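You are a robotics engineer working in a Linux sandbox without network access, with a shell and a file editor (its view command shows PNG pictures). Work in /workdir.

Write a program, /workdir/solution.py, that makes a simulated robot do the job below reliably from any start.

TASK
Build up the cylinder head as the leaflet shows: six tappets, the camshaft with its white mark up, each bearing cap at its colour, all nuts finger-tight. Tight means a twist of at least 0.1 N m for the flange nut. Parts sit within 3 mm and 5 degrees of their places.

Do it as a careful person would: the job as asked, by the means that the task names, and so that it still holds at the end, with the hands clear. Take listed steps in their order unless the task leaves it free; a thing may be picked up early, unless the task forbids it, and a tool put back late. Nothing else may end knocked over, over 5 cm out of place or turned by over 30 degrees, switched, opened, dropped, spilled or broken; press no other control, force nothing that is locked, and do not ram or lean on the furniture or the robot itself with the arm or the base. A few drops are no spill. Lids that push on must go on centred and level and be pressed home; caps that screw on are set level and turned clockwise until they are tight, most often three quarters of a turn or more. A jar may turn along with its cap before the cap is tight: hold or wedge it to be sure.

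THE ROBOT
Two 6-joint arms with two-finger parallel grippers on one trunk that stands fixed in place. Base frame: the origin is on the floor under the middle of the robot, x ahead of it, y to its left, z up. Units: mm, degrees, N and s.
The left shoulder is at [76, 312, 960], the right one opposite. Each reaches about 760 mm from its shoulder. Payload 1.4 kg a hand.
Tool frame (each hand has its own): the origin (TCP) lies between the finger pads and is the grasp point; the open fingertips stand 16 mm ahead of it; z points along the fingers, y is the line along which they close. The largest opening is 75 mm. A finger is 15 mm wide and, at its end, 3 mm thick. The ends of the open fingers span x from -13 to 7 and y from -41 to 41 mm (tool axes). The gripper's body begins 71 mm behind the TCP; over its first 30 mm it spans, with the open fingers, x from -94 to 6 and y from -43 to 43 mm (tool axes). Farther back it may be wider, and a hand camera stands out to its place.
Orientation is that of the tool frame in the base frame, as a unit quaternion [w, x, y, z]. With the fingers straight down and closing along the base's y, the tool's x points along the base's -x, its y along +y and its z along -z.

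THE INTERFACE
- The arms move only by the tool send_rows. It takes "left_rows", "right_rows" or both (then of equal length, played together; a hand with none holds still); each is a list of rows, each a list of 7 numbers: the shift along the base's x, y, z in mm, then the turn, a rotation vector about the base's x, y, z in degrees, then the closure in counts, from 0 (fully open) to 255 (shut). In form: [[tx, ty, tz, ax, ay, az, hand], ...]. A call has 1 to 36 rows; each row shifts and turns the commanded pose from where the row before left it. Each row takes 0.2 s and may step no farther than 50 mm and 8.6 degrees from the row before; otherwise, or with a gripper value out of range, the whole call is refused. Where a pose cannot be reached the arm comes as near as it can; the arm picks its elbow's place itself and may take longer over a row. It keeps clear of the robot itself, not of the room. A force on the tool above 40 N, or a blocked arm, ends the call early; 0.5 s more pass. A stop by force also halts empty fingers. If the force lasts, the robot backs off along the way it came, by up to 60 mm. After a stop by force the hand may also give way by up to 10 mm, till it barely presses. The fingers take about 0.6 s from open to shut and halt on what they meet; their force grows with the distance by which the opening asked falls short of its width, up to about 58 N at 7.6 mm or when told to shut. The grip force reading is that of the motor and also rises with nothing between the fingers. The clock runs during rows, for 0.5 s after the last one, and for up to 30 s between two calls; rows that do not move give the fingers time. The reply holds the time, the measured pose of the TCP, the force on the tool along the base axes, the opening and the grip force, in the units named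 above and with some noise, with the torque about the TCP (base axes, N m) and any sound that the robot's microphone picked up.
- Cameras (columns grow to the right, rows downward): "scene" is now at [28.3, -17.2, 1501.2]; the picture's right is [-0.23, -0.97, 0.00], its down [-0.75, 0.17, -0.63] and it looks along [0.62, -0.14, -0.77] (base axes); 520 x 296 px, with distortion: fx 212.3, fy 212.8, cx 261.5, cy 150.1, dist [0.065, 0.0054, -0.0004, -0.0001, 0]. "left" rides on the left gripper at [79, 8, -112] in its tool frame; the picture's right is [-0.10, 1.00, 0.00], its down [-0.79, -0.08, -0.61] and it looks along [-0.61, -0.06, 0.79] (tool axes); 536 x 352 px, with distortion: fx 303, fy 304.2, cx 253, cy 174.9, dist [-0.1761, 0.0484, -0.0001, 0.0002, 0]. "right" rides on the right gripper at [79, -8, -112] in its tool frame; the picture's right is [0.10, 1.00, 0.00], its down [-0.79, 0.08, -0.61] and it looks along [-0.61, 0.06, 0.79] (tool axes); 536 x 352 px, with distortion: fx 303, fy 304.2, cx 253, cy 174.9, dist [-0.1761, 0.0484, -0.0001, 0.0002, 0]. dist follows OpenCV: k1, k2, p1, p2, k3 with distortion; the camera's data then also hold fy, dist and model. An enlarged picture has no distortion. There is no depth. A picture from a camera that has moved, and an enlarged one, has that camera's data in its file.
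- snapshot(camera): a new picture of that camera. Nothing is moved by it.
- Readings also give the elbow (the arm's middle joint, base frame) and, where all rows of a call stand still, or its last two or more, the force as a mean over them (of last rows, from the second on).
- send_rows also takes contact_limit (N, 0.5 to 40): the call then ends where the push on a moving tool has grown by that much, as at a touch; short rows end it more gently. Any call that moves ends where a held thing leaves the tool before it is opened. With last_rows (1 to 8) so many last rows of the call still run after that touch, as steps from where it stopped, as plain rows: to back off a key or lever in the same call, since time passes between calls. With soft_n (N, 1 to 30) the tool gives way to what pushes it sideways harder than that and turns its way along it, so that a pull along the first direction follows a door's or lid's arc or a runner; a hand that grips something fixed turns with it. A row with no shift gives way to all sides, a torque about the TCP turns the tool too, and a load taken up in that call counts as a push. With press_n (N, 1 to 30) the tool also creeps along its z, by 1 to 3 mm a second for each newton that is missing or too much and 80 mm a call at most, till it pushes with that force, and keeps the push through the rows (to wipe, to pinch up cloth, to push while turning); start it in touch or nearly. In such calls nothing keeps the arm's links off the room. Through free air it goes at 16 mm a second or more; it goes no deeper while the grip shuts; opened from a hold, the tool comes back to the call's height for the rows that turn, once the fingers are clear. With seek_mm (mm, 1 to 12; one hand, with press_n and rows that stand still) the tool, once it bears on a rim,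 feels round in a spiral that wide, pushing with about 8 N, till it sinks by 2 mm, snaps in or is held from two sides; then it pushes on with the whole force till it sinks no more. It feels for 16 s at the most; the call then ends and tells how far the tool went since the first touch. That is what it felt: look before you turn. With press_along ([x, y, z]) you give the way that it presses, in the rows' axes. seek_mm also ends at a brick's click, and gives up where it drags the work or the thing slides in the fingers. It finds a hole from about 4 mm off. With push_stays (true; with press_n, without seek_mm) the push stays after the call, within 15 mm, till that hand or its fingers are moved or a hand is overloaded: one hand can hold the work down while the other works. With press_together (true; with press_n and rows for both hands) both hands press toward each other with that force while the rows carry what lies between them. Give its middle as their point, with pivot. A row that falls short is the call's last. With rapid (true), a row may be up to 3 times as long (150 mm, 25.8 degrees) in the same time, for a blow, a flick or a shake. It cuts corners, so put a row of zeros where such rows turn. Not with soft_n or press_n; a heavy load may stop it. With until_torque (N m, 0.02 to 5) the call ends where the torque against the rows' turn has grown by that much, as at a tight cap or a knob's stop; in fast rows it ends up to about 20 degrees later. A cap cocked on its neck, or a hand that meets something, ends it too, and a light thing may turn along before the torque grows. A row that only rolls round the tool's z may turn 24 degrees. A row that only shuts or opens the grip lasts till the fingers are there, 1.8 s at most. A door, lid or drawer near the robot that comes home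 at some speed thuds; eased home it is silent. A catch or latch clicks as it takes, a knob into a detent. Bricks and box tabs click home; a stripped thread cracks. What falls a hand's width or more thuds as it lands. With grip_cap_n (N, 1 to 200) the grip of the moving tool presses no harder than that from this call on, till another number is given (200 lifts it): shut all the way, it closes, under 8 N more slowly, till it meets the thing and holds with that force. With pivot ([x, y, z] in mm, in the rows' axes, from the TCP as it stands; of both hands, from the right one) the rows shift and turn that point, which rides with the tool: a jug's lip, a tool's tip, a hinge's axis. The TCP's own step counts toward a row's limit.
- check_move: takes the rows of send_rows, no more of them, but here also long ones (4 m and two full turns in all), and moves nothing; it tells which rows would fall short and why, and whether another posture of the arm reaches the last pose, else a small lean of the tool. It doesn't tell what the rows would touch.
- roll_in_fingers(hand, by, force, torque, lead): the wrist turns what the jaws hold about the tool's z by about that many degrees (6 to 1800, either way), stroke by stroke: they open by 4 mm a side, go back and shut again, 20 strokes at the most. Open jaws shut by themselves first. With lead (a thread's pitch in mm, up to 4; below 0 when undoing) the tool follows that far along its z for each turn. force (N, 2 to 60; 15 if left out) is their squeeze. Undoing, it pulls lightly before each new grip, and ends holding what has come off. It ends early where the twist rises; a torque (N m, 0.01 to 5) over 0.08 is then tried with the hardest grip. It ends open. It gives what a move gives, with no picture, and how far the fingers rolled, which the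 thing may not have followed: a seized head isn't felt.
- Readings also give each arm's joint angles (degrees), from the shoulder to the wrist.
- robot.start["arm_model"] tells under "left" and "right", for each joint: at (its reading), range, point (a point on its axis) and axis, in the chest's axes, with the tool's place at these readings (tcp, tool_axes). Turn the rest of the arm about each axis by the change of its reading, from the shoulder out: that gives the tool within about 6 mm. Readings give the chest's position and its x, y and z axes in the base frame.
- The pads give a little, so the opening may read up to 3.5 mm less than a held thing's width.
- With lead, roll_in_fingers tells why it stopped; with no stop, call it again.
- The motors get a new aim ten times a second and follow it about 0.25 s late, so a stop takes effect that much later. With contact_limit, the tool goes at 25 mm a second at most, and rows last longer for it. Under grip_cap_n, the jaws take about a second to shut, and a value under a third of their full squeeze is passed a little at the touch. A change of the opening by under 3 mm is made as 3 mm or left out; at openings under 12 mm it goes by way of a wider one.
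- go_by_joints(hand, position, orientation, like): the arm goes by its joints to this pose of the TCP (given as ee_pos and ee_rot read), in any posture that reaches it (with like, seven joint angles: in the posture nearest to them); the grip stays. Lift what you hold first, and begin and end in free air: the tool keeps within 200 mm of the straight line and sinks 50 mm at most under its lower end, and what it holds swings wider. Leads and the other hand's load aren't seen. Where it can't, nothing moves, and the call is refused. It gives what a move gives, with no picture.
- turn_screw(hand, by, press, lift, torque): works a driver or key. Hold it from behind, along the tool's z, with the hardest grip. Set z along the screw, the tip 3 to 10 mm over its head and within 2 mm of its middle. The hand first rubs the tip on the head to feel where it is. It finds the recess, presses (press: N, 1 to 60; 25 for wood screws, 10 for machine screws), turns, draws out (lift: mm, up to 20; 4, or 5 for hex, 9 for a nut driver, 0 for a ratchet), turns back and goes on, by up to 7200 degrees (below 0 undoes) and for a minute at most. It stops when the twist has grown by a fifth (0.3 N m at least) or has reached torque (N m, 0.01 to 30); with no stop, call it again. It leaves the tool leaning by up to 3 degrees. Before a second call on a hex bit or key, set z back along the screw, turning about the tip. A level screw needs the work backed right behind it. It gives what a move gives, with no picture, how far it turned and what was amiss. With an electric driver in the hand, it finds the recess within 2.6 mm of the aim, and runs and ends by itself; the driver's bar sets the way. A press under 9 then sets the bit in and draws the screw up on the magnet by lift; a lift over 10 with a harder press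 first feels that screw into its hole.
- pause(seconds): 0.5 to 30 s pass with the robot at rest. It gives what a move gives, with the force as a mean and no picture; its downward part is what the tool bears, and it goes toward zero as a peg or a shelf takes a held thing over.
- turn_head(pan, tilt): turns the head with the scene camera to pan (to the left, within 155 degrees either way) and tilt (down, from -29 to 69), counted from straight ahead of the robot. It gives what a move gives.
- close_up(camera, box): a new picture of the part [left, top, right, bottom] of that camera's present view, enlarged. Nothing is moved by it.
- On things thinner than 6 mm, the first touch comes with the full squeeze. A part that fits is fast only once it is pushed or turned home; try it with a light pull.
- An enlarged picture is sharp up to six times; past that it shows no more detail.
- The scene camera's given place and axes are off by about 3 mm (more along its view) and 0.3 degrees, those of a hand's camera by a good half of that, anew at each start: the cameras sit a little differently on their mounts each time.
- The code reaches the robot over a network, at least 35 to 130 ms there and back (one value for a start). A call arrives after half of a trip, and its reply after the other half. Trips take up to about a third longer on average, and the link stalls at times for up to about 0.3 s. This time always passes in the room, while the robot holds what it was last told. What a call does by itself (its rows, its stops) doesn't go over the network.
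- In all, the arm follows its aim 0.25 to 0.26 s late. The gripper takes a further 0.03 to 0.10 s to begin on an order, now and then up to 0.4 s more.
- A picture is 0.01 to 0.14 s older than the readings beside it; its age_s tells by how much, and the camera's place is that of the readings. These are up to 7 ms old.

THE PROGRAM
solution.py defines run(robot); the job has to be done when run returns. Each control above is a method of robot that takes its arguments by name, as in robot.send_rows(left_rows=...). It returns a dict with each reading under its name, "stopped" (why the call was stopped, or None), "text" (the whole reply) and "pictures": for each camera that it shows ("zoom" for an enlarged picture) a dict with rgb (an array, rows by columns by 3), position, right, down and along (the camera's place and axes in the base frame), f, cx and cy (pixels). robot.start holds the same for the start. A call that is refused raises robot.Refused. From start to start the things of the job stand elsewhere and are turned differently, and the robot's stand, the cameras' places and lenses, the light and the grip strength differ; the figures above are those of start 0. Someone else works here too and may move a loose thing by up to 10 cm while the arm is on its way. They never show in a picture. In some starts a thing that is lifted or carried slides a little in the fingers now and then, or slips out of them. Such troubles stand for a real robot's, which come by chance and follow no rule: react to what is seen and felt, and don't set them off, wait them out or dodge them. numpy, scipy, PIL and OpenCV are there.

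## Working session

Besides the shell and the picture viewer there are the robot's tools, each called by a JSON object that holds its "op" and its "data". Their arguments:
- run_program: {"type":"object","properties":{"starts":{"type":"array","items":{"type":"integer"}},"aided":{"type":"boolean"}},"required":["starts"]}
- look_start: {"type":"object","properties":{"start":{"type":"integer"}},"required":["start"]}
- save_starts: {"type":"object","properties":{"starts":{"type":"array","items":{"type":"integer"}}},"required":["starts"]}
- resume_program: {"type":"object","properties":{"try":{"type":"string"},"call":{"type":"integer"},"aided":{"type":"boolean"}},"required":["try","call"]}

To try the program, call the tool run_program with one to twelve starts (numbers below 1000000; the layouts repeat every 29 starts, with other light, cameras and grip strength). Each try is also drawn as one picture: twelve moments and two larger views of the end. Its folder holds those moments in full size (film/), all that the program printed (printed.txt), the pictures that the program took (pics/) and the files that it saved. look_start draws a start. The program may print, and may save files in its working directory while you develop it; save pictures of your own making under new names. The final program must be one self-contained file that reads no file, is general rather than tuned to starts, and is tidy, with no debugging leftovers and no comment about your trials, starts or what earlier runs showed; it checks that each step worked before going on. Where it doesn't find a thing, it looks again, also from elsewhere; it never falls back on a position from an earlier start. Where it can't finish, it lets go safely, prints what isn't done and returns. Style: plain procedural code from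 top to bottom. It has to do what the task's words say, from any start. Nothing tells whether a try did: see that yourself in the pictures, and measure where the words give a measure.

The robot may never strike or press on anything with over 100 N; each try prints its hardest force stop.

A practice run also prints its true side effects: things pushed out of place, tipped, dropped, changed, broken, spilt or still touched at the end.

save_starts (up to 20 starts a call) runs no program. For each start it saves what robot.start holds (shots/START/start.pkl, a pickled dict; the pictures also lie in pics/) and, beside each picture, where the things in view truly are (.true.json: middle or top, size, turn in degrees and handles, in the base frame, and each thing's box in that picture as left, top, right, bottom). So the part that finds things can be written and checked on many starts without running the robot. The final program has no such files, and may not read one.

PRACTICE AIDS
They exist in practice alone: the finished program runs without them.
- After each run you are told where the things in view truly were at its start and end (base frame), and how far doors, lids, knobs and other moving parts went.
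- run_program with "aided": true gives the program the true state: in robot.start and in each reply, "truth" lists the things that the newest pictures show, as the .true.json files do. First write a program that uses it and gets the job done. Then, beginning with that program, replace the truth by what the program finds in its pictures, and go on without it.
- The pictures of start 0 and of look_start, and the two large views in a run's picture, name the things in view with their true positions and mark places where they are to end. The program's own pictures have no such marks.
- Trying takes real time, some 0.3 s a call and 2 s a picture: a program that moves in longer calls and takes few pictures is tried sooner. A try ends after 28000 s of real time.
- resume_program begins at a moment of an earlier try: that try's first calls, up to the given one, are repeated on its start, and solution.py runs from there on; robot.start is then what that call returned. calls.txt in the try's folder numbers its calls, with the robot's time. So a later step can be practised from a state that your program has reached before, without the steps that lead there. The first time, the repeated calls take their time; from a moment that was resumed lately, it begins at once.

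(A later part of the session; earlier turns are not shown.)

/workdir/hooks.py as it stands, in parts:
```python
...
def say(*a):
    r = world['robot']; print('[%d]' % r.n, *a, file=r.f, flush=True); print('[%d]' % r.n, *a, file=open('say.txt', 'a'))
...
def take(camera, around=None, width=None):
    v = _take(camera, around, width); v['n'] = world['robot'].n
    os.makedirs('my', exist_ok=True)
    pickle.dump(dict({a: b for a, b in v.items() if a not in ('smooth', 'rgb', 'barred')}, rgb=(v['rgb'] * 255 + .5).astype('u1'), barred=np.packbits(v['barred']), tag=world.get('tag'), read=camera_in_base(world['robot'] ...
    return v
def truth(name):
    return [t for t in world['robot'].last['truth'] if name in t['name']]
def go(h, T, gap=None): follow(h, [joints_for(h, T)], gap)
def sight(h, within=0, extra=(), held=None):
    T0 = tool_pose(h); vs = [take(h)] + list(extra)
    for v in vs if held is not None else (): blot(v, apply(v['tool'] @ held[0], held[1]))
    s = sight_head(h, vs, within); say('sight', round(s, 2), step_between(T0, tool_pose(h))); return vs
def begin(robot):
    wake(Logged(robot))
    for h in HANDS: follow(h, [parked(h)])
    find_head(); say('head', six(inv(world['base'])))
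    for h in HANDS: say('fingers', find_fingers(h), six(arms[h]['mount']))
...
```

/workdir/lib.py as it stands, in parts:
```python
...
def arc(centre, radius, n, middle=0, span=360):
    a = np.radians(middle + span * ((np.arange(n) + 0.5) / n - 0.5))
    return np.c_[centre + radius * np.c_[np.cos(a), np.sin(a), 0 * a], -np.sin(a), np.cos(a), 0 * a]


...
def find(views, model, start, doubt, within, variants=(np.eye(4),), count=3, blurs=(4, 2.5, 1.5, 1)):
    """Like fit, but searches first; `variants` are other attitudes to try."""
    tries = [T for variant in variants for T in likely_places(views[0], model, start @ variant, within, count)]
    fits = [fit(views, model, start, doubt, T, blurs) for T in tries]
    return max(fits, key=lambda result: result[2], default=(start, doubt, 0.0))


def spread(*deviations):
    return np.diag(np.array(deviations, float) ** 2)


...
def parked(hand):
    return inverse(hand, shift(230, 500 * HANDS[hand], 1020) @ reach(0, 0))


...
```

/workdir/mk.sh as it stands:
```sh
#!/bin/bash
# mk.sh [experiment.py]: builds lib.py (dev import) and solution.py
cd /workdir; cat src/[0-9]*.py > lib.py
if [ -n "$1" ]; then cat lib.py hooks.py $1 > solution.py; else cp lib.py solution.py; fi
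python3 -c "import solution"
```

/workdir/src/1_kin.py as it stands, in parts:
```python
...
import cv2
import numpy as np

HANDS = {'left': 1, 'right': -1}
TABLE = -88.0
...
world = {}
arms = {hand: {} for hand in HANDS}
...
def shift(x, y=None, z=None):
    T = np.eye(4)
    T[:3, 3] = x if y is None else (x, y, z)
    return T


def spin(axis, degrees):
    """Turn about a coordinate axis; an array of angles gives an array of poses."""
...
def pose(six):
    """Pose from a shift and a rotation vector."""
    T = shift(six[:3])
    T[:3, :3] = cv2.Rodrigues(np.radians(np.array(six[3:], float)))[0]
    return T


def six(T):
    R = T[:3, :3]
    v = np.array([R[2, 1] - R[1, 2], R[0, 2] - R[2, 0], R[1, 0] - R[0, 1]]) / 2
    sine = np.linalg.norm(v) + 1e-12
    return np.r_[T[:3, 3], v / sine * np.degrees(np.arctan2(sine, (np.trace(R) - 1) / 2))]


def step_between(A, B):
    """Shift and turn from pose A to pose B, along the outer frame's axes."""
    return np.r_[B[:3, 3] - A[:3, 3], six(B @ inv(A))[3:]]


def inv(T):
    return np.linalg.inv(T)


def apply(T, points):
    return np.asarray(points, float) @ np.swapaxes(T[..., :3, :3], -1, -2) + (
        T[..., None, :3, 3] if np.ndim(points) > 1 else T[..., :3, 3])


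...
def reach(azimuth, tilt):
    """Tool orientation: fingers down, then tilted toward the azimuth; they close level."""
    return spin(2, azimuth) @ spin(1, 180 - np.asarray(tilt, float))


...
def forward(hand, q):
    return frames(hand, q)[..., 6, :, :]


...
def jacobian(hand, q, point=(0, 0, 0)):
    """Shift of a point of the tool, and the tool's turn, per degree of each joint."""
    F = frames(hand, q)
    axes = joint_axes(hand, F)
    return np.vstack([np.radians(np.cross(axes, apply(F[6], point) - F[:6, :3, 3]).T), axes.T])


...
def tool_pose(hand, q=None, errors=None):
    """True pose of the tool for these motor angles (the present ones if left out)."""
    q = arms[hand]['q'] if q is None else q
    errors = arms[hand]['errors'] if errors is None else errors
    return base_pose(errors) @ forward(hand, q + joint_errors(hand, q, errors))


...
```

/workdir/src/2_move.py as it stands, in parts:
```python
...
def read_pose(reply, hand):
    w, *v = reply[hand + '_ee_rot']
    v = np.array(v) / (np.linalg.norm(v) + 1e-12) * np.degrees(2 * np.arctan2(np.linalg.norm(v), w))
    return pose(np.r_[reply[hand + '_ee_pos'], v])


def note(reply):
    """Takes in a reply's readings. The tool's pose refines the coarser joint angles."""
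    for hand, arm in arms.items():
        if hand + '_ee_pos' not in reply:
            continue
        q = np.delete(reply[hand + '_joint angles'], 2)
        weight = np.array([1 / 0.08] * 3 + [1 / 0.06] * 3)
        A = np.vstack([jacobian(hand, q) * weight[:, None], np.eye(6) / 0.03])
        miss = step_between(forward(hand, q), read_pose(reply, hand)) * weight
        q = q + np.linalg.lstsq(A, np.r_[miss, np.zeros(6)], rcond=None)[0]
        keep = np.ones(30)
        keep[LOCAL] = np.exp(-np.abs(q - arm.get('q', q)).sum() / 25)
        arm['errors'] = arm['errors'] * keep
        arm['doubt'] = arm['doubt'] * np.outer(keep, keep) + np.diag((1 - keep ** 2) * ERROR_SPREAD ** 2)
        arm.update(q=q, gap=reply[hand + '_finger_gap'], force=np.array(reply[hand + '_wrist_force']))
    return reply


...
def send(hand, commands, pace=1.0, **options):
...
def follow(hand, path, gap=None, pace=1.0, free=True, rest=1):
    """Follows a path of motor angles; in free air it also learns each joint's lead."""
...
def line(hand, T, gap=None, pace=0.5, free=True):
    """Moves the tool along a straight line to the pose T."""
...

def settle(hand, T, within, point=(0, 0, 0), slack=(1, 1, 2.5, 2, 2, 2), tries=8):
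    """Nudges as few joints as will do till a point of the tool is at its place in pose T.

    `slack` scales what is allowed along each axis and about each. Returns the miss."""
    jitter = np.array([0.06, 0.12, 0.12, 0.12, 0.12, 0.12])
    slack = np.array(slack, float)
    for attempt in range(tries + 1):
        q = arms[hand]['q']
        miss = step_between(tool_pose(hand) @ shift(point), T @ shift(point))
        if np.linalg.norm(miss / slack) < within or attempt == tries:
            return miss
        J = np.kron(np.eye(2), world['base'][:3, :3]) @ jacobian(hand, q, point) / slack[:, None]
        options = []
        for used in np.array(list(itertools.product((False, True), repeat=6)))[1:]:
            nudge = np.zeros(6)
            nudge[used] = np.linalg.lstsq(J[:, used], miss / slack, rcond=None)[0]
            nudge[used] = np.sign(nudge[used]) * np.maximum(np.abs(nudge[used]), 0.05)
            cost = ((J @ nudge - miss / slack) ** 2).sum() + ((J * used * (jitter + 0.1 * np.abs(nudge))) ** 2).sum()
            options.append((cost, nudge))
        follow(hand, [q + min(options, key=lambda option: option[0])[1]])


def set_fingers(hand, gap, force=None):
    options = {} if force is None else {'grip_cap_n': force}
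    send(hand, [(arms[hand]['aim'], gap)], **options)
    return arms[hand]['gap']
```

```bash
cd /workdir; python3 - <<'E'
s=open('src/2_move.py').read()
a=s.index('def settle'); b=s.index('def set_fingers')
s=s[:a]+'''def settle(hand, T, within, point=(0, 0, 0), hover=None, slack=(1, 1, 1, 2, 2, 2), tries=8):
    """Nudges as few joints as will do till a point of the tool is at its place in pose T.

    With `hover` it stays about that high, where the shoulder alone would bring it down to T.
    `slack` scales what is allowed along each axis and about each. Returns the miss."""
    jitter = np.array([0.08, 0.15, 0.15, 0.15, 0.12, 0.12])
    slack = np.array(slack, float)
    for attempt in range(tries + 1):
        q = arms[hand]['q']
        miss = step_between(tool_pose(hand) @ shift(point), T @ shift(point))
        J = np.kron(np.eye(2), world['base'][:3, :3]) @ jacobian(hand, q, point)
        if hover is not None:
            glide = np.eye(6) - np.outer(J[:, 1] / J[2, 1] * (1, 1, 0, 1, 1, 1), (0, 0, 1, 0, 0, 0))
            J, miss = glide @ J, glide @ miss + (0, 0, hover, 0, 0, 0)
        if np.linalg.norm(miss / slack) < within or attempt == tries:
            return miss
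        J, options = J / slack[:, None], []
        for used in np.array(list(itertools.product((False, True), repeat=6)))[1:]:
            nudge = np.zeros(6)
            nudge[used] = np.linalg.lstsq(J[:, used], miss / slack, rcond=None)[0]
            nudge[used] = np.sign(nudge[used]) * np.maximum(np.abs(nudge[used]), 0.05)
            cost = ((J @ nudge - miss / slack) ** 2).sum() + ((J * used * (jitter + 0.1 * np.abs(nudge))) ** 2).sum()
            options.append((cost, nudge))
        follow(hand, [q + min(options, key=lambda option: option[0])[1]], rest=2)


def go_by_joints(hand, q):
    """A move after which the commanded posture is known exactly."""
    T = forward(hand, q)
    turn = np.radians(six(T)[3:])
    half = np.linalg.norm(turn) / 2
    note(world['robot'].go_by_joints(hand=hand, position=T[:3, 3].tolist(), like=np.insert(q, 2, 0).tolist(),
                                     orientation=[float(np.cos(half)), *(turn / (2 * half) * np.sin(half)).tolist()]))
    arms[hand]['aim'] = q


'''+s[b:]
s=s.replace("""    return np.r_[T[:3, 3], v""","XX")
open('src/2_move.py','w').write(s)
s=open('src/1_kin.py').read()
a=s.index('def six('); b=s.index('def step_between')
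s=s[:a]+'''def six(T):
    """Shift and rotation vector of a pose."""
    return np.r_[T[:3, 3], Rotation.from_matrix(T[:3, :3]).as_rotvec(degrees=True)]


'''+s[b:]
s=s.replace("import numpy as np\n","import numpy as np\nfrom scipy.spatial.transform import Rotation\n")
open('src/1_kin.py','w').write(s)
s=open('src/2_move.py').read()
a=s.index("    turn = np.radians(six(T)[3:])"); b=s.index("    arms[hand]['aim'] = q\n")
s=s[:a]+'''    note(world['robot'].go_by_joints(hand=hand, position=T[:3, 3].tolist(), like=np.insert(q, 2, 0).tolist(),
                                     orientation=np.roll(Rotation.from_matrix(T[:3, :3]).as_quat(), 1).tolist()))
'''+s[b:]
a=s.index("    w, *v = reply"); b=s.index("def note")
s=s[:a]+'''    T = shift(reply[hand + '_ee_pos'])
    T[:3, :3] = Rotation.from_quat(np.roll(reply[hand + '_ee_rot'], -1)).as_matrix()
    return T


'''+s[b:]
open('src/2_move.py','w').write(s)
s=open('hooks.py').read()
s=s.replace("for h in HANDS: follow(h, [parked(h)])","for h in HANDS: go_by_joints(h, parked(h))")
open('hooks.py','w').write(s)
E
cat > exp_c.py <<'E'
def run(robot):
    begin(robot); h = 'left'; r = world['robot']; arm = arms[h]
    take('scene'); taps = [apply(world['base'], t['centre']) for t in truth('tappet')]
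    world['tag'] = 'head'; data = []
    for p, az, tilt, w in (((-70, 70, 110), -25, 15, 45), ((-40, 60, 90), -60, 15, 10), ((-24, 80, 90), -20, 25, 6)):
        go(h, shift(p) @ reach(az, tilt), 30); sight(h, w)
    G = shift(-24, 80, 58) @ reach(-20, 25) @ shift(0, 0, -2); line(h, G); say('settle', settle(h, G, 1.2), arm['lead']); set_fingers(h, 0, 58); q0 = arm['q']
    for j in range(6):
        for a in (3, -3):
            c = q0 + np.eye(6)[j] * a * (1.5 if j > 2 else 1); send(h, [(c, 0)] * 4); data.append((c, arm['q'], np.r_[arm['force'], r.last['left_torque']]))
    send(h, [(q0, 0)] * 3); pickle.dump(data, open('stiff.pkl', 'wb')); set_fingers(h, 30); line(h, shift(0, 0, 60) @ G)
    taps.sort(key=lambda p: abs(p[0] + 90)); hull = np.vstack([arc((0, 0, z), 14, 12)[:, :3] for z in (0, 24)])
    for p, y, az, tilt, off in zip(taps, (100, 20, -60), (-60, -65, -70), (15, 20, 25), (0, 0, 0)):
        world['tag'] = 'tappet'; P = shift(p[0], p[1], TABLE); grasp = shift(0, 0, 27) @ reach(0, tilt); G = P @ spin(2, -20) @ grasp
        go(h, shift(0, 0, 150) @ G, 55); line(h, shift(0, 0, 35) @ G)
        v = take(h, P[:3, 3] + (0, 0, 12), 90); T, cov, s = find([v], tappet_model, P, spread(5, 5, 1.5, .1, .1, .1), 10); say('part', six(inv(P) @ T), s)
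        G = shift(T[:3, 3]) @ spin(2, -20) @ grasp; line(h, G); say('settle', settle(h, G, 1.5))
        v = take(h, T[:3, 3] + (0, 0, 12), 70); T2, cov, s = find([v], tappet_model, T, spread(2, 2, 2, .1, .1, .1), 3); say('part', six(inv(T) @ T2), s)
        say('gap', set_fingers(h, 0, 40)); held = inv(tool_pose(h)) @ T2; line(h, shift(0, 0, 50) @ G); world['tag'] = 'held'
        v = take(h, apply(tool_pose(h) @ held, (0, 0, 12)), 70); T3, cov, s = find([v], tappet_model, tool_pose(h) @ held, spread(2, 2, 2, .3, .3, .1), 3); say('held', six(inv(tool_pose(h) @ held) @ T3), s, (inv(tool_pose(h)) @ T3)[:3, 3])
        held = inv(tool_pose(h)) @ T3; line(h, shift(0, 0, 170) @ G)
        B = shift(off, y, 0) @ spin(2, az + 20) @ inv(held); tip = held[:3, 3]
        go(h, shift(0, 0, 80) @ B); line(h, shift(0, 0, 25) @ B); world['tag'] = 'hover'
        sight(h, 0, [take(h, (0, y, 12), 110)], (held, hull))
        for attempt in range(3):
            line(h, shift(0, 0, 6) @ B, free=not attempt); follow(h, [arm['q']])
            sight(h, 0, [take(h, (0, y, 12), 80)], (held, hull))
            say('settle', settle(h, B, .6, tip, 5, (1, 1, 5, 3, 3, 20))); say('before', six(tool_pose(h) @ held))
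            for beyond in (2, 5, 6):
                z = (tool_pose(h) @ held)[2, 3]; J = jacobian(h, arm['q'], tip); extra = {2: 0, 5: .5, 6: 1.3}[beyond]
                follow(h, [arm['q'] + np.eye(6)[1] * ((z + 2) / -J[2, 1] * (beyond == 2) + extra + .06)], free=False, rest=2); say('push', six(tool_pose(h) @ held), arm['force'], arm['aim'] - arm['q'])
                if (tool_pose(h) @ held)[2, 3] < -5: break
            take(h, (0, y, 8), 70)
            if (tool_pose(h) @ held)[2, 3] < -3: break
        follow(h, [arm['q']], free=False); set_fingers(h, 33); take(h, (0, y, 8), 70); line(h, shift(0, 0, 70) @ tool_pose(h), free=False); take(h, (0, y, 0), 90)
    take('scene', (0, 0, 0), 300)
E
./mk.sh exp_c.py
```

```text
(no output)
```

{"op": "run_program", "data": {"starts": [2], "aided": true}}

```text
start 2: the program crashed; ended at 165 s after 163 calls; force stops 0; side effects: tappet is still touched; picture: runs/011_start2/film.png
truly, at the start (base frame, mm): bucket tappet middle [380.0, 216.0, 752.0], turned -10.0 degrees; bucket tappet middle [391.0, 313.0, 752.0], turned -40.0 degrees; bucket tappet middle [323.0, 373.0, 752.0], turned 35.0 degrees; bucket tappet middle [429.0, 257.0, 752.0], turned -99.0 degrees; bucket tappet middle [588.0, 260.0, 752.0], turned 17.0 degrees; bucket tappet middle [505.0, 313.0, 752.0], turned 106.0 degrees; camshaft middle [266.0, -230.0, 775.0], turned -97.0 degrees; red-marked bearing cap middle [459.0, -261.0, 749.0], turned -144.0 degrees; yellow-marked bearing cap middle [611.0, -363.0, 749.0], turned 130.0 degrees; blue-marked bearing cap middle [535.0, -219.0, 749.0], turned 164.0 degrees; flange nut middle [278.0, 191.0, 745.0], turned -119.0 degrees; flange nut middle [270.0, 261.0, 745.0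], turned -46.0 degrees; flange nut middle [250.0, 357.0, 745.0], turned 82.0 degrees; flange nut middle [237.0, 129.0, 745.0], turned -69.0 degrees; flange nut middle [328.0, 210.0, 745.0], turned 6.0 degrees; flange nut middle [302.0, 312.0, 745.0], turned -121.0 degrees
truly, at the end (base frame, mm): bucket tappet middle [476.0, 20.0, 839.0], turned -62.0 degrees; bucket tappet middle [473.0, 100.0, 838.0], turned -93.0 degrees; bucket tappet middle [323.0, 373.0, 752.0], turned 35.0 degrees; bucket tappet middle [429.0, 257.0, 925.0], turned -100.0 degrees; bucket tappet middle [588.0, 260.0, 752.0], turned 17.0 degrees; bucket tappet middle [505.0, 313.0, 752.0], turned 106.0 degrees; camshaft middle [266.0, -230.0, 775.0], turned -97.0 degrees; red-marked bearing cap middle [459.0, -261.0, 749.0], turned -144.0 degrees; yellow-marked bearing cap middle [611.0, -363.0, 749.0], turned 130.0 degrees; blue-marked bearing cap middle [535.0, -219.0, 749.0], turned 164.0 degrees; flange nut middle [278.0, 191.0, 745.0], turned -119.0 degrees; flange nut middle [270.0, 261.0, 745.0], turned -46.0 degrees; flange nut middle [250.0, 357.0, 745.0], turned 82.0 degrees; flange nut middle [237.0, 129.0, 745.0], turned -69.0 degrees; flange nut middle [328.0, 210.0, 745.0], turned 6.0 degrees; flange nut middle [302.0, 312.0, 745.0], turned -121.0 degrees
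Traceback (most recent call last):
  File "solution.py", line 743, in run
    go(h, shift(0, 0, 80) @ B); line(h, shift(0, 0, 25) @ B); world['tag'] = 'hover'
    ~~^^^^^^^^^^^^^^^^^^^^^^^^
  File "solution.py", line 709, in go
    def go(h, T, gap=None): follow(h, [joints_for(h, T)], gap)
                            ~~~~~~^^^^^^^^^^^^^^^^^^^^^^^^^^^^
  File "solution.py", line 261, in follow
    raise Trouble('the %s arm cannot reach that far' % hand)
<run_path>.Trouble: the left arm cannot reach that far
```

```bash
cd /workdir && cat runs/011_start2/say.txt | cut -c1-220 | head -120; ls runs/011_start2 runs/011_start2/my | head -60
```

```text
[6] head [478.94   0.   832.84   0.06  -0.15  -0.32]
[7] fingers True [  80.01    6.51 -113.02  -28.49  -31.28   91.72]
[8] fingers True [  78.47   -7.82 -114.91  -30.49  -27.68   81.1 ]
[11] sight 0.58 [ 5.35 -1.18 12.82 -1.49 -1.04  1.01]
[13] sight 0.59 [-0.13  0.45  1.01  0.2  -0.1   0.24]
[15] sight 0.59 [ 1.23 -0.95 -0.69 -0.23  0.09 -0.01]
[18] settle [ 0.07 -0.91  0.38  0.2   0.24 -0.13] [[-0.13 -1.54 -1.33 -0.72 -0.91 -0.56]
 [ 0.09  1.23  0.62  1.02  0.95  0.39]]
[37] part [ 7.5  -0.2  -2.99  0.05 -0.01 -0.  ] 0.49603056174428145
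[40] settle [-0.99  0.06  1.01  0.02 -0.01 -0.04]
[41] part [ 1.22  0.1  -0.01  0.09 -0.01 -0.  ] 0.540663039946541
[42] gap 24.6
[44] held [-0.35 -0.85 -0.28  0.04  0.08 -0.  ] 0.540948116556883 [ 5.68 -0.02 25.64]
[49] sight 0.54 [ 0.46 -0.37  0.61 -0.14  0.05  0.07]
[53] sight 0.54 [ 0.05  1.19 -0.29  0.14  0.07  0.15]
[55] settle [-0.06  0.   -1.41 -0.68 -0.57  1.43]
[55] before [  1.66  99.24   6.41   0.37  -0.05 -41.43]
[56] push [  2.42  99.79   3.47   0.71   0.04 -41.39] [-2.2  1.7  1.7] [-0.04  1.76  0.37 -0.14 -0.25 -0.09]
[57] push [  3.34 100.4    2.96   0.78  -0.03 -41.31] [-1.6  1.8  1.6] [ 0.08  1.48  0.41 -0.29  0.   -0.07]
[58] push [  3.26 101.18  -0.53   1.01   0.28 -41.26] [-2.2  1.   3.4] [-0.01  1.92  0.36 -0.28 -0.13 -0.1 ]
[63] sight 0.55 [ 0.34  0.98  0.21  0.06 -0.01  0.12]
[71] settle [-0.34  0.02 -0.41 -0.19 -1.15 -6.49]
[71] before [  1.72  99.34   5.41  -0.29   0.46 -33.51]
[72] push [  2.68 100.83   2.2   -0.1    0.57 -33.4 ] [-3.9  0.9  2.8] [ 0.14  1.49  0.29 -0.11 -0.31  0.27]
[73] push [  2.88 101.21   2.11  -0.06   0.59 -33.35] [-6.   1.7  2.5] [ 0.03  1.36  0.43 -0.46 -0.18  0.19]
[74] push [  2.8  101.1    1.77  -0.06   0.63 -33.38] [-5.4  2.4  4.4] [-0.03  2.15  0.4  -0.42 -0.15  0.21]
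[79] sight 0.55 [ 0.3   0.82 -0.23  0.1  -0.    0.12]
[87] settle [-1.07 -0.56 -0.58  0.9  -0.61  0.72]
[87] before [  2.49  99.92   5.58  -1.14  -0.46 -40.72]
[88] push [  4.3  100.04   2.52  -0.97  -0.88 -40.66] [1.1 0.8 3. ] [ 0.02  1.8  -0.22  0.48 -0.42  0.1 ]
[89] push [  4.45  99.92   2.4   -0.98  -0.93 -40.66] [-2.   0.9  1.8] [-0.01  1.4   0.36 -0.53 -0.21  0.09]
[90] push [  5.23 100.37   1.5   -0.94  -1.01 -40.6 ] [-0.8  1.2  5.8] [ 0.06  2.12  0.31 -0.37 -0.26  0.12]
[99] part [ 8.35 -0.43 -1.04 -0.02 -0.03  0.  ] 0.42151688835433593
[102] settle [ 0.23  0.35 -1.04  0.33 -0.2   0.03]
[103] part [ 1.01  0.26  0.21  0.04 -0.05  0.  ] 0.5117709359110122
[104] gap 24.6
[106] held [-0.15 -0.59  0.23 -0.09 -0.08  0.  ] 0.540056419926208 [ 8.6  -0.02 26.45]
[111] sight 0.52 [ 0.73 -0.12  0.77 -0.06 -0.16 -0.01]
[115] sight 0.56 [-0.52  0.57 -0.58  0.12  0.16  0.  ]
[119] settle [ 0.03 -0.11 -0.44 -0.07 -1.34 -2.47]
[119] before [  1.14  19.37   5.44  -0.57   0.65 -42.52]
[120] push [  2.2   19.81   3.04  -0.59   0.52 -42.44] [0.3 0.2 2.4] [ 0.    1.79 -0.69  0.78 -0.17  0.23]
[121] push [  2.64  20.29   2.64  -0.6    0.56 -42.35] [-3.1  2.6  1. ] [-0.02  1.42 -0.22  0.15 -0.16  0.2 ]
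[122] push [  3.49  20.96   0.18  -0.39   0.58 -42.24] [-2.4  1.6  4.2] [-0.07  2.05 -0.38  0.46 -0.38  0.19]
[127] sight 0.53 [ 0.82  1.2  -0.09  0.08 -0.03  0.13]
[129] settle [-0.01  0.    0.09  0.42 -1.16 -0.87]
[129] before [  1.07  19.33   4.91  -0.96   0.35 -44.13]
[130] push [  1.67  19.97   3.13  -0.67   0.39 -44.06] [-3.9  3.1  0.7] [-0.11  1.82 -0.26  0.29 -0.41  0.09]
[131] push [  2.56  21.32   1.32  -0.46   0.52 -43.9 ] [-4.6  4.9  1.3] [ 0.01  1.45 -0.16  0.18 -0.31  0.11]
[132] push [  3.43  22.09  -0.    -0.34   0.54 -43.79] [-3.3  1.4  3.1] [-0.02  2.34 -0.24  0.29 -0.24  0.11]
[137] sight 0.55 [-0.69 -0.51  0.03 -0.01  0.08 -0.05]
[145] settle [-0.13 -0.68  0.28  0.87 -2.63 -4.23]
[145] before [  1.16  20.04   4.72  -1.94   1.58 -40.76]
[146] push [  1.57  22.16   0.64  -1.95   2.04 -40.52] [-4.   1.2  2.2] [ 0.16  1.42 -0.09  0.23 -0.21  0.27]
[147] push [  1.85  22.63   0.56  -1.94   2.04 -40.46] [-4.8  2.9  1.8] [-0.04  1.6  -0.07  0.18 -0.32  0.25]
[148] push [  1.78  22.56   0.18  -2.04   2.14 -40.46] [-6.5  4.1  3.7] [-0.07  2.3   0.05  0.1  -0.18  0.26]
[157] part [ 6.31 -1.96 -1.1   0.01 -0.02  0.  ] 0.46620915666809776
[158] settle [-0.17 -0.26  1.06  0.09 -0.21 -0.27]
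[159] part [0.67 0.77 0.41 0.06 0.02 0.  ] 0.5421545409573464
[160] gap 24.8
[162] held [ 0.   -0.53 -0.21  0.03  0.2  -0.  ] 0.5316705221279439 [10.88 -0.11 22.61]
runs/011_start2:
calls.txt
film
film.png
log.txt
my
pics
printed.txt
say.txt
solution.py
stiff.pkl

runs/011_start2/my:
0004.pkl
0005.pkl
0006.pkl
0007.pkl
0008.pkl
0009.pkl
0011.pkl
0013.pkl
0015.pkl
0037.pkl
0041.pkl
0044.pkl
0048.pkl
0049.pkl
0052.pkl
0053.pkl
0059.pkl
0062.pkl
0063.pkl
0075.pkl
0078.pkl
0079.pkl
0091.pkl
0094.pkl
0096.pkl
0099.pkl
0103.pkl
0106.pkl
0110.pkl
0111.pkl
0114.pkl
0115.pkl
0123.pkl
0126.pkl
0127.pkl
0133.pkl
0136.pkl
0137.pkl
0149.pkl
0152.pkl
0154.pkl
0157.pkl
0159.pkl
0162.pkl
```

```bash
cd /workdir && cat src/1_kin.py src/2_move.py
```

```text
"""Builds up the cylinder head: six tappets, the camshaft, three bearing caps, six nuts.

Places are given in the head's frame: origin in the middle of its deck, z up, y toward
the red bearing. A pose is a 4x4 matrix. Units are mm and degrees.
"""
import itertools

import cv2
import numpy as np
from scipy.spatial.transform import Rotation

HANDS = {'left': 1, 'right': -1}
TABLE = -88.0
LOW = np.array([-148, -88, 22, -88, 2, -118.0])
HIGH = np.array([173, 118, 175, 88, 178, 118.0])
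FRICTION = np.array([0.3, 1.2, 1.0, 1.0, 0.6, 0.6])
OPEN = 75.0

world = {}
arms = {hand: {} for hand in HANDS}


class Trouble(Exception):
    """A step did not work out."""


# ---------------------------------------------------------------- poses

def shift(x, y=None, z=None):
    T = np.eye(4)
    T[:3, 3] = x if y is None else (x, y, z)
    return T


def spin(axis, degrees):
    """Turn about a coordinate axis; an array of angles gives an array of poses."""
    a = np.radians(degrees)
    i, j = (axis + 1) % 3, (axis + 2) % 3
    T = np.zeros(np.shape(a) + (4, 4))
    T[..., axis, axis] = T[..., 3, 3] = 1
    T[..., i, i] = T[..., j, j] = np.cos(a)
    T[..., j, i] = np.sin(a)
    T[..., i, j] = -np.sin(a)
    return T


def pose(six):
    """Pose from a shift and a rotation vector."""
    T = shift(six[:3])
    T[:3, :3] = cv2.Rodrigues(np.radians(np.array(six[3:], float)))[0]
    return T


def six(T):
    """Shift and rotation vector of a pose."""
    return np.r_[T[:3, 3], Rotation.from_matrix(T[:3, :3]).as_rotvec(degrees=True)]


def step_between(A, B):
    """Shift and turn from pose A to pose B, along the outer frame's axes."""
    return np.r_[B[:3, 3] - A[:3, 3], six(B @ inv(A))[3:]]


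def inv(T):
    return np.linalg.inv(T)


def apply(T, points):
    return np.asarray(points, float) @ np.swapaxes(T[..., :3, :3], -1, -2) + (
        T[..., None, :3, 3] if np.ndim(points) > 1 else T[..., :3, 3])


def heading(T):
    return np.degrees(np.arctan2(T[1, 0], T[0, 0]))


def wrap(degrees, period=360):
    return (degrees + period / 2) % period - period / 2


def reach(azimuth, tilt):
    """Tool orientation: fingers down, then tilted toward the azimuth; they close level."""
    return spin(2, azimuth) @ spin(1, 180 - np.asarray(tilt, float))


# ---------------------------------------------------------------- kinematics

def frames(hand, q):
    """Poses of the six joints and the tool in the base frame."""
    s, q = HANDS[hand], np.asarray(q, float)
    chain = (((60, 300 * s, 960), 2, -s * q[..., 0]), ((20, 0, 0), 1, q[..., 1]),
             ((0, 0, 264), 1, q[..., 2]), ((-60, 0, 245), 1, q[..., 3]),
             ((0, 0, 74), 0, s * (90 - q[..., 4])), ((0, 0, 35.3), 2, -s * q[..., 5]))
    T, out = np.eye(4), []
    for offset, axis, angle in chain:
        T = T @ shift(offset) @ spin(axis, angle)
        out.append(T)
    return np.stack(out + [T @ shift(44, 0, 131)], -3)


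def forward(hand, q):
    return frames(hand, q)[..., 6, :, :]


def inverse(hand, T):
    """Joint angles for tool poses in the base frame; NaN where the arm is too short."""
    s = HANDS[hand]
    wrist = apply(T, (-44, 0, -166.3)) - (60, 300 * s, 960)
    yaw = np.degrees(np.arctan2(wrist[..., 1], wrist[..., 0]))
    M = spin(2, -yaw) @ T
    pitch = np.arctan2(M[..., 0, 2], M[..., 2, 2]) % (2 * np.pi)
    r = np.hypot(wrist[..., 0], wrist[..., 1]) - 20 - 74 * np.sin(pitch)
    z = wrist[..., 2] - 74 * np.cos(pitch)
    upper, fore, crank = 264, np.hypot(60, 245), np.arctan2(60, 245)
    with np.errstate(invalid='ignore'):
        bend = np.arccos((r * r + z * z - upper ** 2 - fore ** 2) / (2 * upper * fore))
    shoulder = np.arctan2(r, z) - np.arctan2(fore * np.sin(bend), upper + fore * np.cos(bend))
    return np.degrees(np.stack([
        -s * np.radians(yaw), shoulder, bend + crank, pitch - shoulder - bend - crank,
        np.pi / 2 + s * np.arcsin(np.clip(M[..., 1, 2], -1, 1)),
        -s * np.arctan2(M[..., 1, 0], M[..., 1, 1])], -1))


def joint_axes(hand, F):
    s = HANDS[hand]
    return np.stack([sign * F[..., j, :3, axis] for j, (axis, sign) in
                     enumerate(((2, -s), (1, 1), (1, 1), (1, 1), (0, -s), (2, -s)))], -2)


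def jacobian(hand, q, point=(0, 0, 0)):
    """Shift of a point of the tool, and the tool's turn, per degree of each joint."""
    F = frames(hand, q)
    axes = joint_axes(hand, F)
    return np.vstack([np.radians(np.cross(axes, apply(F[6], point) - F[:6, :3, 3]).T), axes.T])


def gravity_torques(hand, q, load):
    """Rough torque (N m) of the arm's weight and a load (kg) on each joint."""
    F = frames(hand, q)
    at = F[..., :3, 3]
    masses = (((at[..., 1, :] + at[..., 2, :]) / 2, 1.2, 1), ((at[..., 2, :] + at[..., 3, :]) / 2, 1.0, 2),
              (at[..., 4, :], 0.5, 3), (apply(F[..., 6, :, :], (-40, 0, -110)), 1.0, 5), (at[..., 6, :], load, 5))
    moment = sum(np.cross(centre[..., None, :] - at[..., :6, :], (0, 0, -0.00981 * kg))
                 * (np.arange(6) <= last)[:, None] for centre, kg, last in masses)
    return (moment * joint_axes(hand, F)).sum(-1)


# ---------------------------------------------------------------- where the hand truly is
# The motors' readings are off. Each arm has a vector of errors, which every sight of
# the head refines: joint offsets, joint give per N m, the base's place, the camera's
# mount, and small joint offsets that hold only near the present posture.

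ERROR_MEAN = np.r_[np.zeros(6), 0, 0.1, 0.16, 0.5, 0.5, 0.5, np.zeros(18)]
ERROR_SPREAD = np.r_[[2.0] * 6, 0.01, 0.05, 0.08, 0.25, 0.3, 0.3, [4] * 3, [0.4] * 3,
                     [0.4] * 3, [0.25] * 3, 0.06, 0.06, 0.08, 0.1, 0.1, 0.1]
LOCAL = slice(24, 30)


def joint_errors(hand, q, errors):
    return errors[:6] + errors[LOCAL] + errors[6:12] * gravity_torques(hand, q, arms[hand]['load'])


def base_pose(errors):
    return world['base'] @ shift(0, 0, 960) @ pose(errors[12:18]) @ shift(0, 0, -960)


def tool_pose(hand, q=None, errors=None):
    """True pose of the tool for these motor angles (the present ones if left out)."""
    q = arms[hand]['q'] if q is None else q
    errors = arms[hand]['errors'] if errors is None else errors
    return base_pose(errors) @ forward(hand, q + joint_errors(hand, q, errors))


def camera_pose(hand, errors=None):
    errors = arms[hand]['errors'] if errors is None else errors
    return tool_pose(hand, None, errors) @ pose(errors[18:24]) @ arms[hand]['mount']


def joints_for(hand, T):
    """Motor angles that truly bring the tool to the pose (or poses) T."""
    errors = arms[hand]['errors']
    q = inverse(hand, inv(base_pose(errors)) @ T)
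    return q - joint_errors(hand, q - joint_errors(hand, q, errors), errors)


def joint_room(q):
    """Degrees to the nearest joint limit; negative where there is no such posture."""
    return np.nan_to_num(np.minimum(q - LOW, HIGH - q).min(-1), nan=-99)


# ---------------------------------------------------------------- moving
# Each joint sticks until its command leads it by a degree or so. All moves are therefore
# made in joint angles, with that lead added, and only then turned into rows.

def read_pose(reply, hand):
    T = shift(reply[hand + '_ee_pos'])
    T[:3, :3] = Rotation.from_quat(np.roll(reply[hand + '_ee_rot'], -1)).as_matrix()
    return T


def note(reply):
    """Takes in a reply's readings. The tool's pose refines the coarser joint angles."""
    for hand, arm in arms.items():
        if hand + '_ee_pos' not in reply:
            continue
        q = np.delete(reply[hand + '_joint angles'], 2)
        weight = np.array([1 / 0.08] * 3 + [1 / 0.06] * 3)
        A = np.vstack([jacobian(hand, q) * weight[:, None], np.eye(6) / 0.03])
        miss = step_between(forward(hand, q), read_pose(reply, hand)) * weight
        q = q + np.linalg.lstsq(A, np.r_[miss, np.zeros(6)], rcond=None)[0]
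        keep = np.ones(30)
        keep[LOCAL] = np.exp(-np.abs(q - arm.get('q', q)).sum() / 25)
        arm['errors'] = arm['errors'] * keep
        arm['doubt'] = arm['doubt'] * np.outer(keep, keep) + np.diag((1 - keep ** 2) * ERROR_SPREAD ** 2)
        arm.update(q=q, gap=reply[hand + '_finger_gap'], force=np.array(reply[hand + '_wrist_force']))
    return reply


def rows_for(hand, start, commands, pace=1.0):
    """Rows that take the commanded posture through (joint angles, opening) pairs."""
    rows = []
    for q, gap in commands:
        probe = forward(hand, np.linspace(start, q, 6))
        steps = np.array([step_between(a, b) for a, b in zip(probe, probe[1:])])
        longest = 5 * max(np.linalg.norm(steps[:, :3], axis=1).max() / 45, np.linalg.norm(steps[:, 3:], axis=1).max() / 8)
        poses = forward(hand, np.linspace(start, q, int(longest / pace) + 2))
        closure = int(round(np.clip(255 * (1 - gap / OPEN), 0, 255)))
        rows += [[*map(float, step_between(a, b)), closure] for a, b in zip(poses, poses[1:])]
        start = q
    return rows


def send(hand, commands, pace=1.0, **options):
    arm = arms[hand]
    rows = rows_for(hand, arm['aim'], commands, pace)
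    arm['aim'], arm['asked'] = commands[-1]
    for first in range(0, len(rows), 36):
        reply = note(world['robot'].send_rows(**{hand + '_rows': rows[first:first + 36]}, **options))
        if reply['stopped'] or 'out of reach' in reply['text']:
            arm['aim'] = arm['q']
            raise Trouble('the %s arm was stopped: %s' % (hand, reply['stopped'] or 'out of reach'))
    return reply


def with_lead(hand, path):
    """Commands under which the sticking joints follow a path of motor angles."""
    arm = arms[hand]
    here, commands = arm['q'], []
    for q in path:
        way = np.clip((q - here) / 0.05, -1, 1)
        lead = arm['lead'].mean(0) + way * (arm['lead'][1] - arm['lead'][0]) / 2
        commands.append(q + lead)
        here = q
    return commands


def follow(hand, path, gap=None, pace=1.0, free=True, rest=1):
    """Follows a path of motor angles; in free air it also learns each joint's lead."""
    arm = arms[hand]
    if (joint_room(np.array(path)) < 1.5).any():
        raise Trouble('the %s arm cannot reach that far' % hand)
    gap = arm['asked'] if gap is None else gap
    before = arm['q']
    way = path[-1] - ([before] + list(path))[-2]
    commands = with_lead(hand, path)
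    send(hand, [(q, gap) for q in commands + commands[-1:] * rest], pace)
    for j in np.flatnonzero(np.abs(way) > 0.045) if free else ():
        side = int(way[j] > 0)
        miss = arm['aim'][j] - arm['q'][j] - arm['lead'][side, j]
        arm['lead'][side, j] += np.clip(0.7 * miss, -0.4, 0.4)
    usual = np.array([-FRICTION, FRICTION])
    arm['lead'] = np.clip(arm['lead'], usual - 0.9 * FRICTION, usual + 0.9 * FRICTION)


def line(hand, T, gap=None, pace=0.5, free=True):
    """Moves the tool along a straight line to the pose T."""
    start = tool_pose(hand)
    step = step_between(start, T)
    n = int(max(np.linalg.norm(step[:3]) / (40 * pace), np.linalg.norm(step[3:]) / (7 * pace))) + 1
    poses = [shift(start[:3, 3]) @ pose(step * k / n) @ shift(-start[:3, 3]) @ start for k in range(1, n + 1)]
    follow(hand, list(joints_for(hand, np.array(poses))), gap, 1.0, free)


def settle(hand, T, within, point=(0, 0, 0), hover=None, slack=(1, 1, 1, 2, 2, 2), tries=8):
    """Nudges as few joints as will do till a point of the tool is at its place in pose T.

    With `hover` it stays about that high, where the shoulder alone would bring it down to T.
    `slack` scales what is allowed along each axis and about each. Returns the miss."""
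    jitter = np.array([0.08, 0.15, 0.15, 0.15, 0.12, 0.12])
    slack = np.array(slack, float)
    for attempt in range(tries + 1):
        q = arms[hand]['q']
        miss = step_between(tool_pose(hand) @ shift(point), T @ shift(point))
        J = np.kron(np.eye(2), world['base'][:3, :3]) @ jacobian(hand, q, point)
        if hover is not None:
            glide = np.eye(6) - np.outer(J[:, 1] / J[2, 1] * (1, 1, 0, 1, 1, 1), (0, 0, 1, 0, 0, 0))
            J, miss = glide @ J, glide @ miss + (0, 0, hover, 0, 0, 0)
        if np.linalg.norm(miss / slack) < within or attempt == tries:
            return miss
        J, options = J / slack[:, None], []
        for used in np.array(list(itertools.product((False, True), repeat=6)))[1:]:
            nudge = np.zeros(6)
            nudge[used] = np.linalg.lstsq(J[:, used], miss / slack, rcond=None)[0]
            nudge[used] = np.sign(nudge[used]) * np.maximum(np.abs(nudge[used]), 0.05)
            cost = ((J @ nudge - miss / slack) ** 2).sum() + ((J * used * (jitter + 0.1 * np.abs(nudge))) ** 2).sum()
            options.append((cost, nudge))
        follow(hand, [q + min(options, key=lambda option: option[0])[1]], rest=2)


def go_by_joints(hand, q):
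    """A move after which the commanded posture is known exactly."""
    T = forward(hand, q)
    note(world['robot'].go_by_joints(hand=hand, position=T[:3, 3].tolist(), like=np.insert(q, 2, 0).tolist(),
                                     orientation=np.roll(Rotation.from_matrix(T[:3, :3]).as_quat(), 1).tolist()))
    arms[hand]['aim'] = q


def set_fingers(hand, gap, force=None):
    options = {} if force is None else {'grip_cap_n': force}
    send(hand, [(arms[hand]['aim'], gap)], **options)
    return arms[hand]['gap']
```

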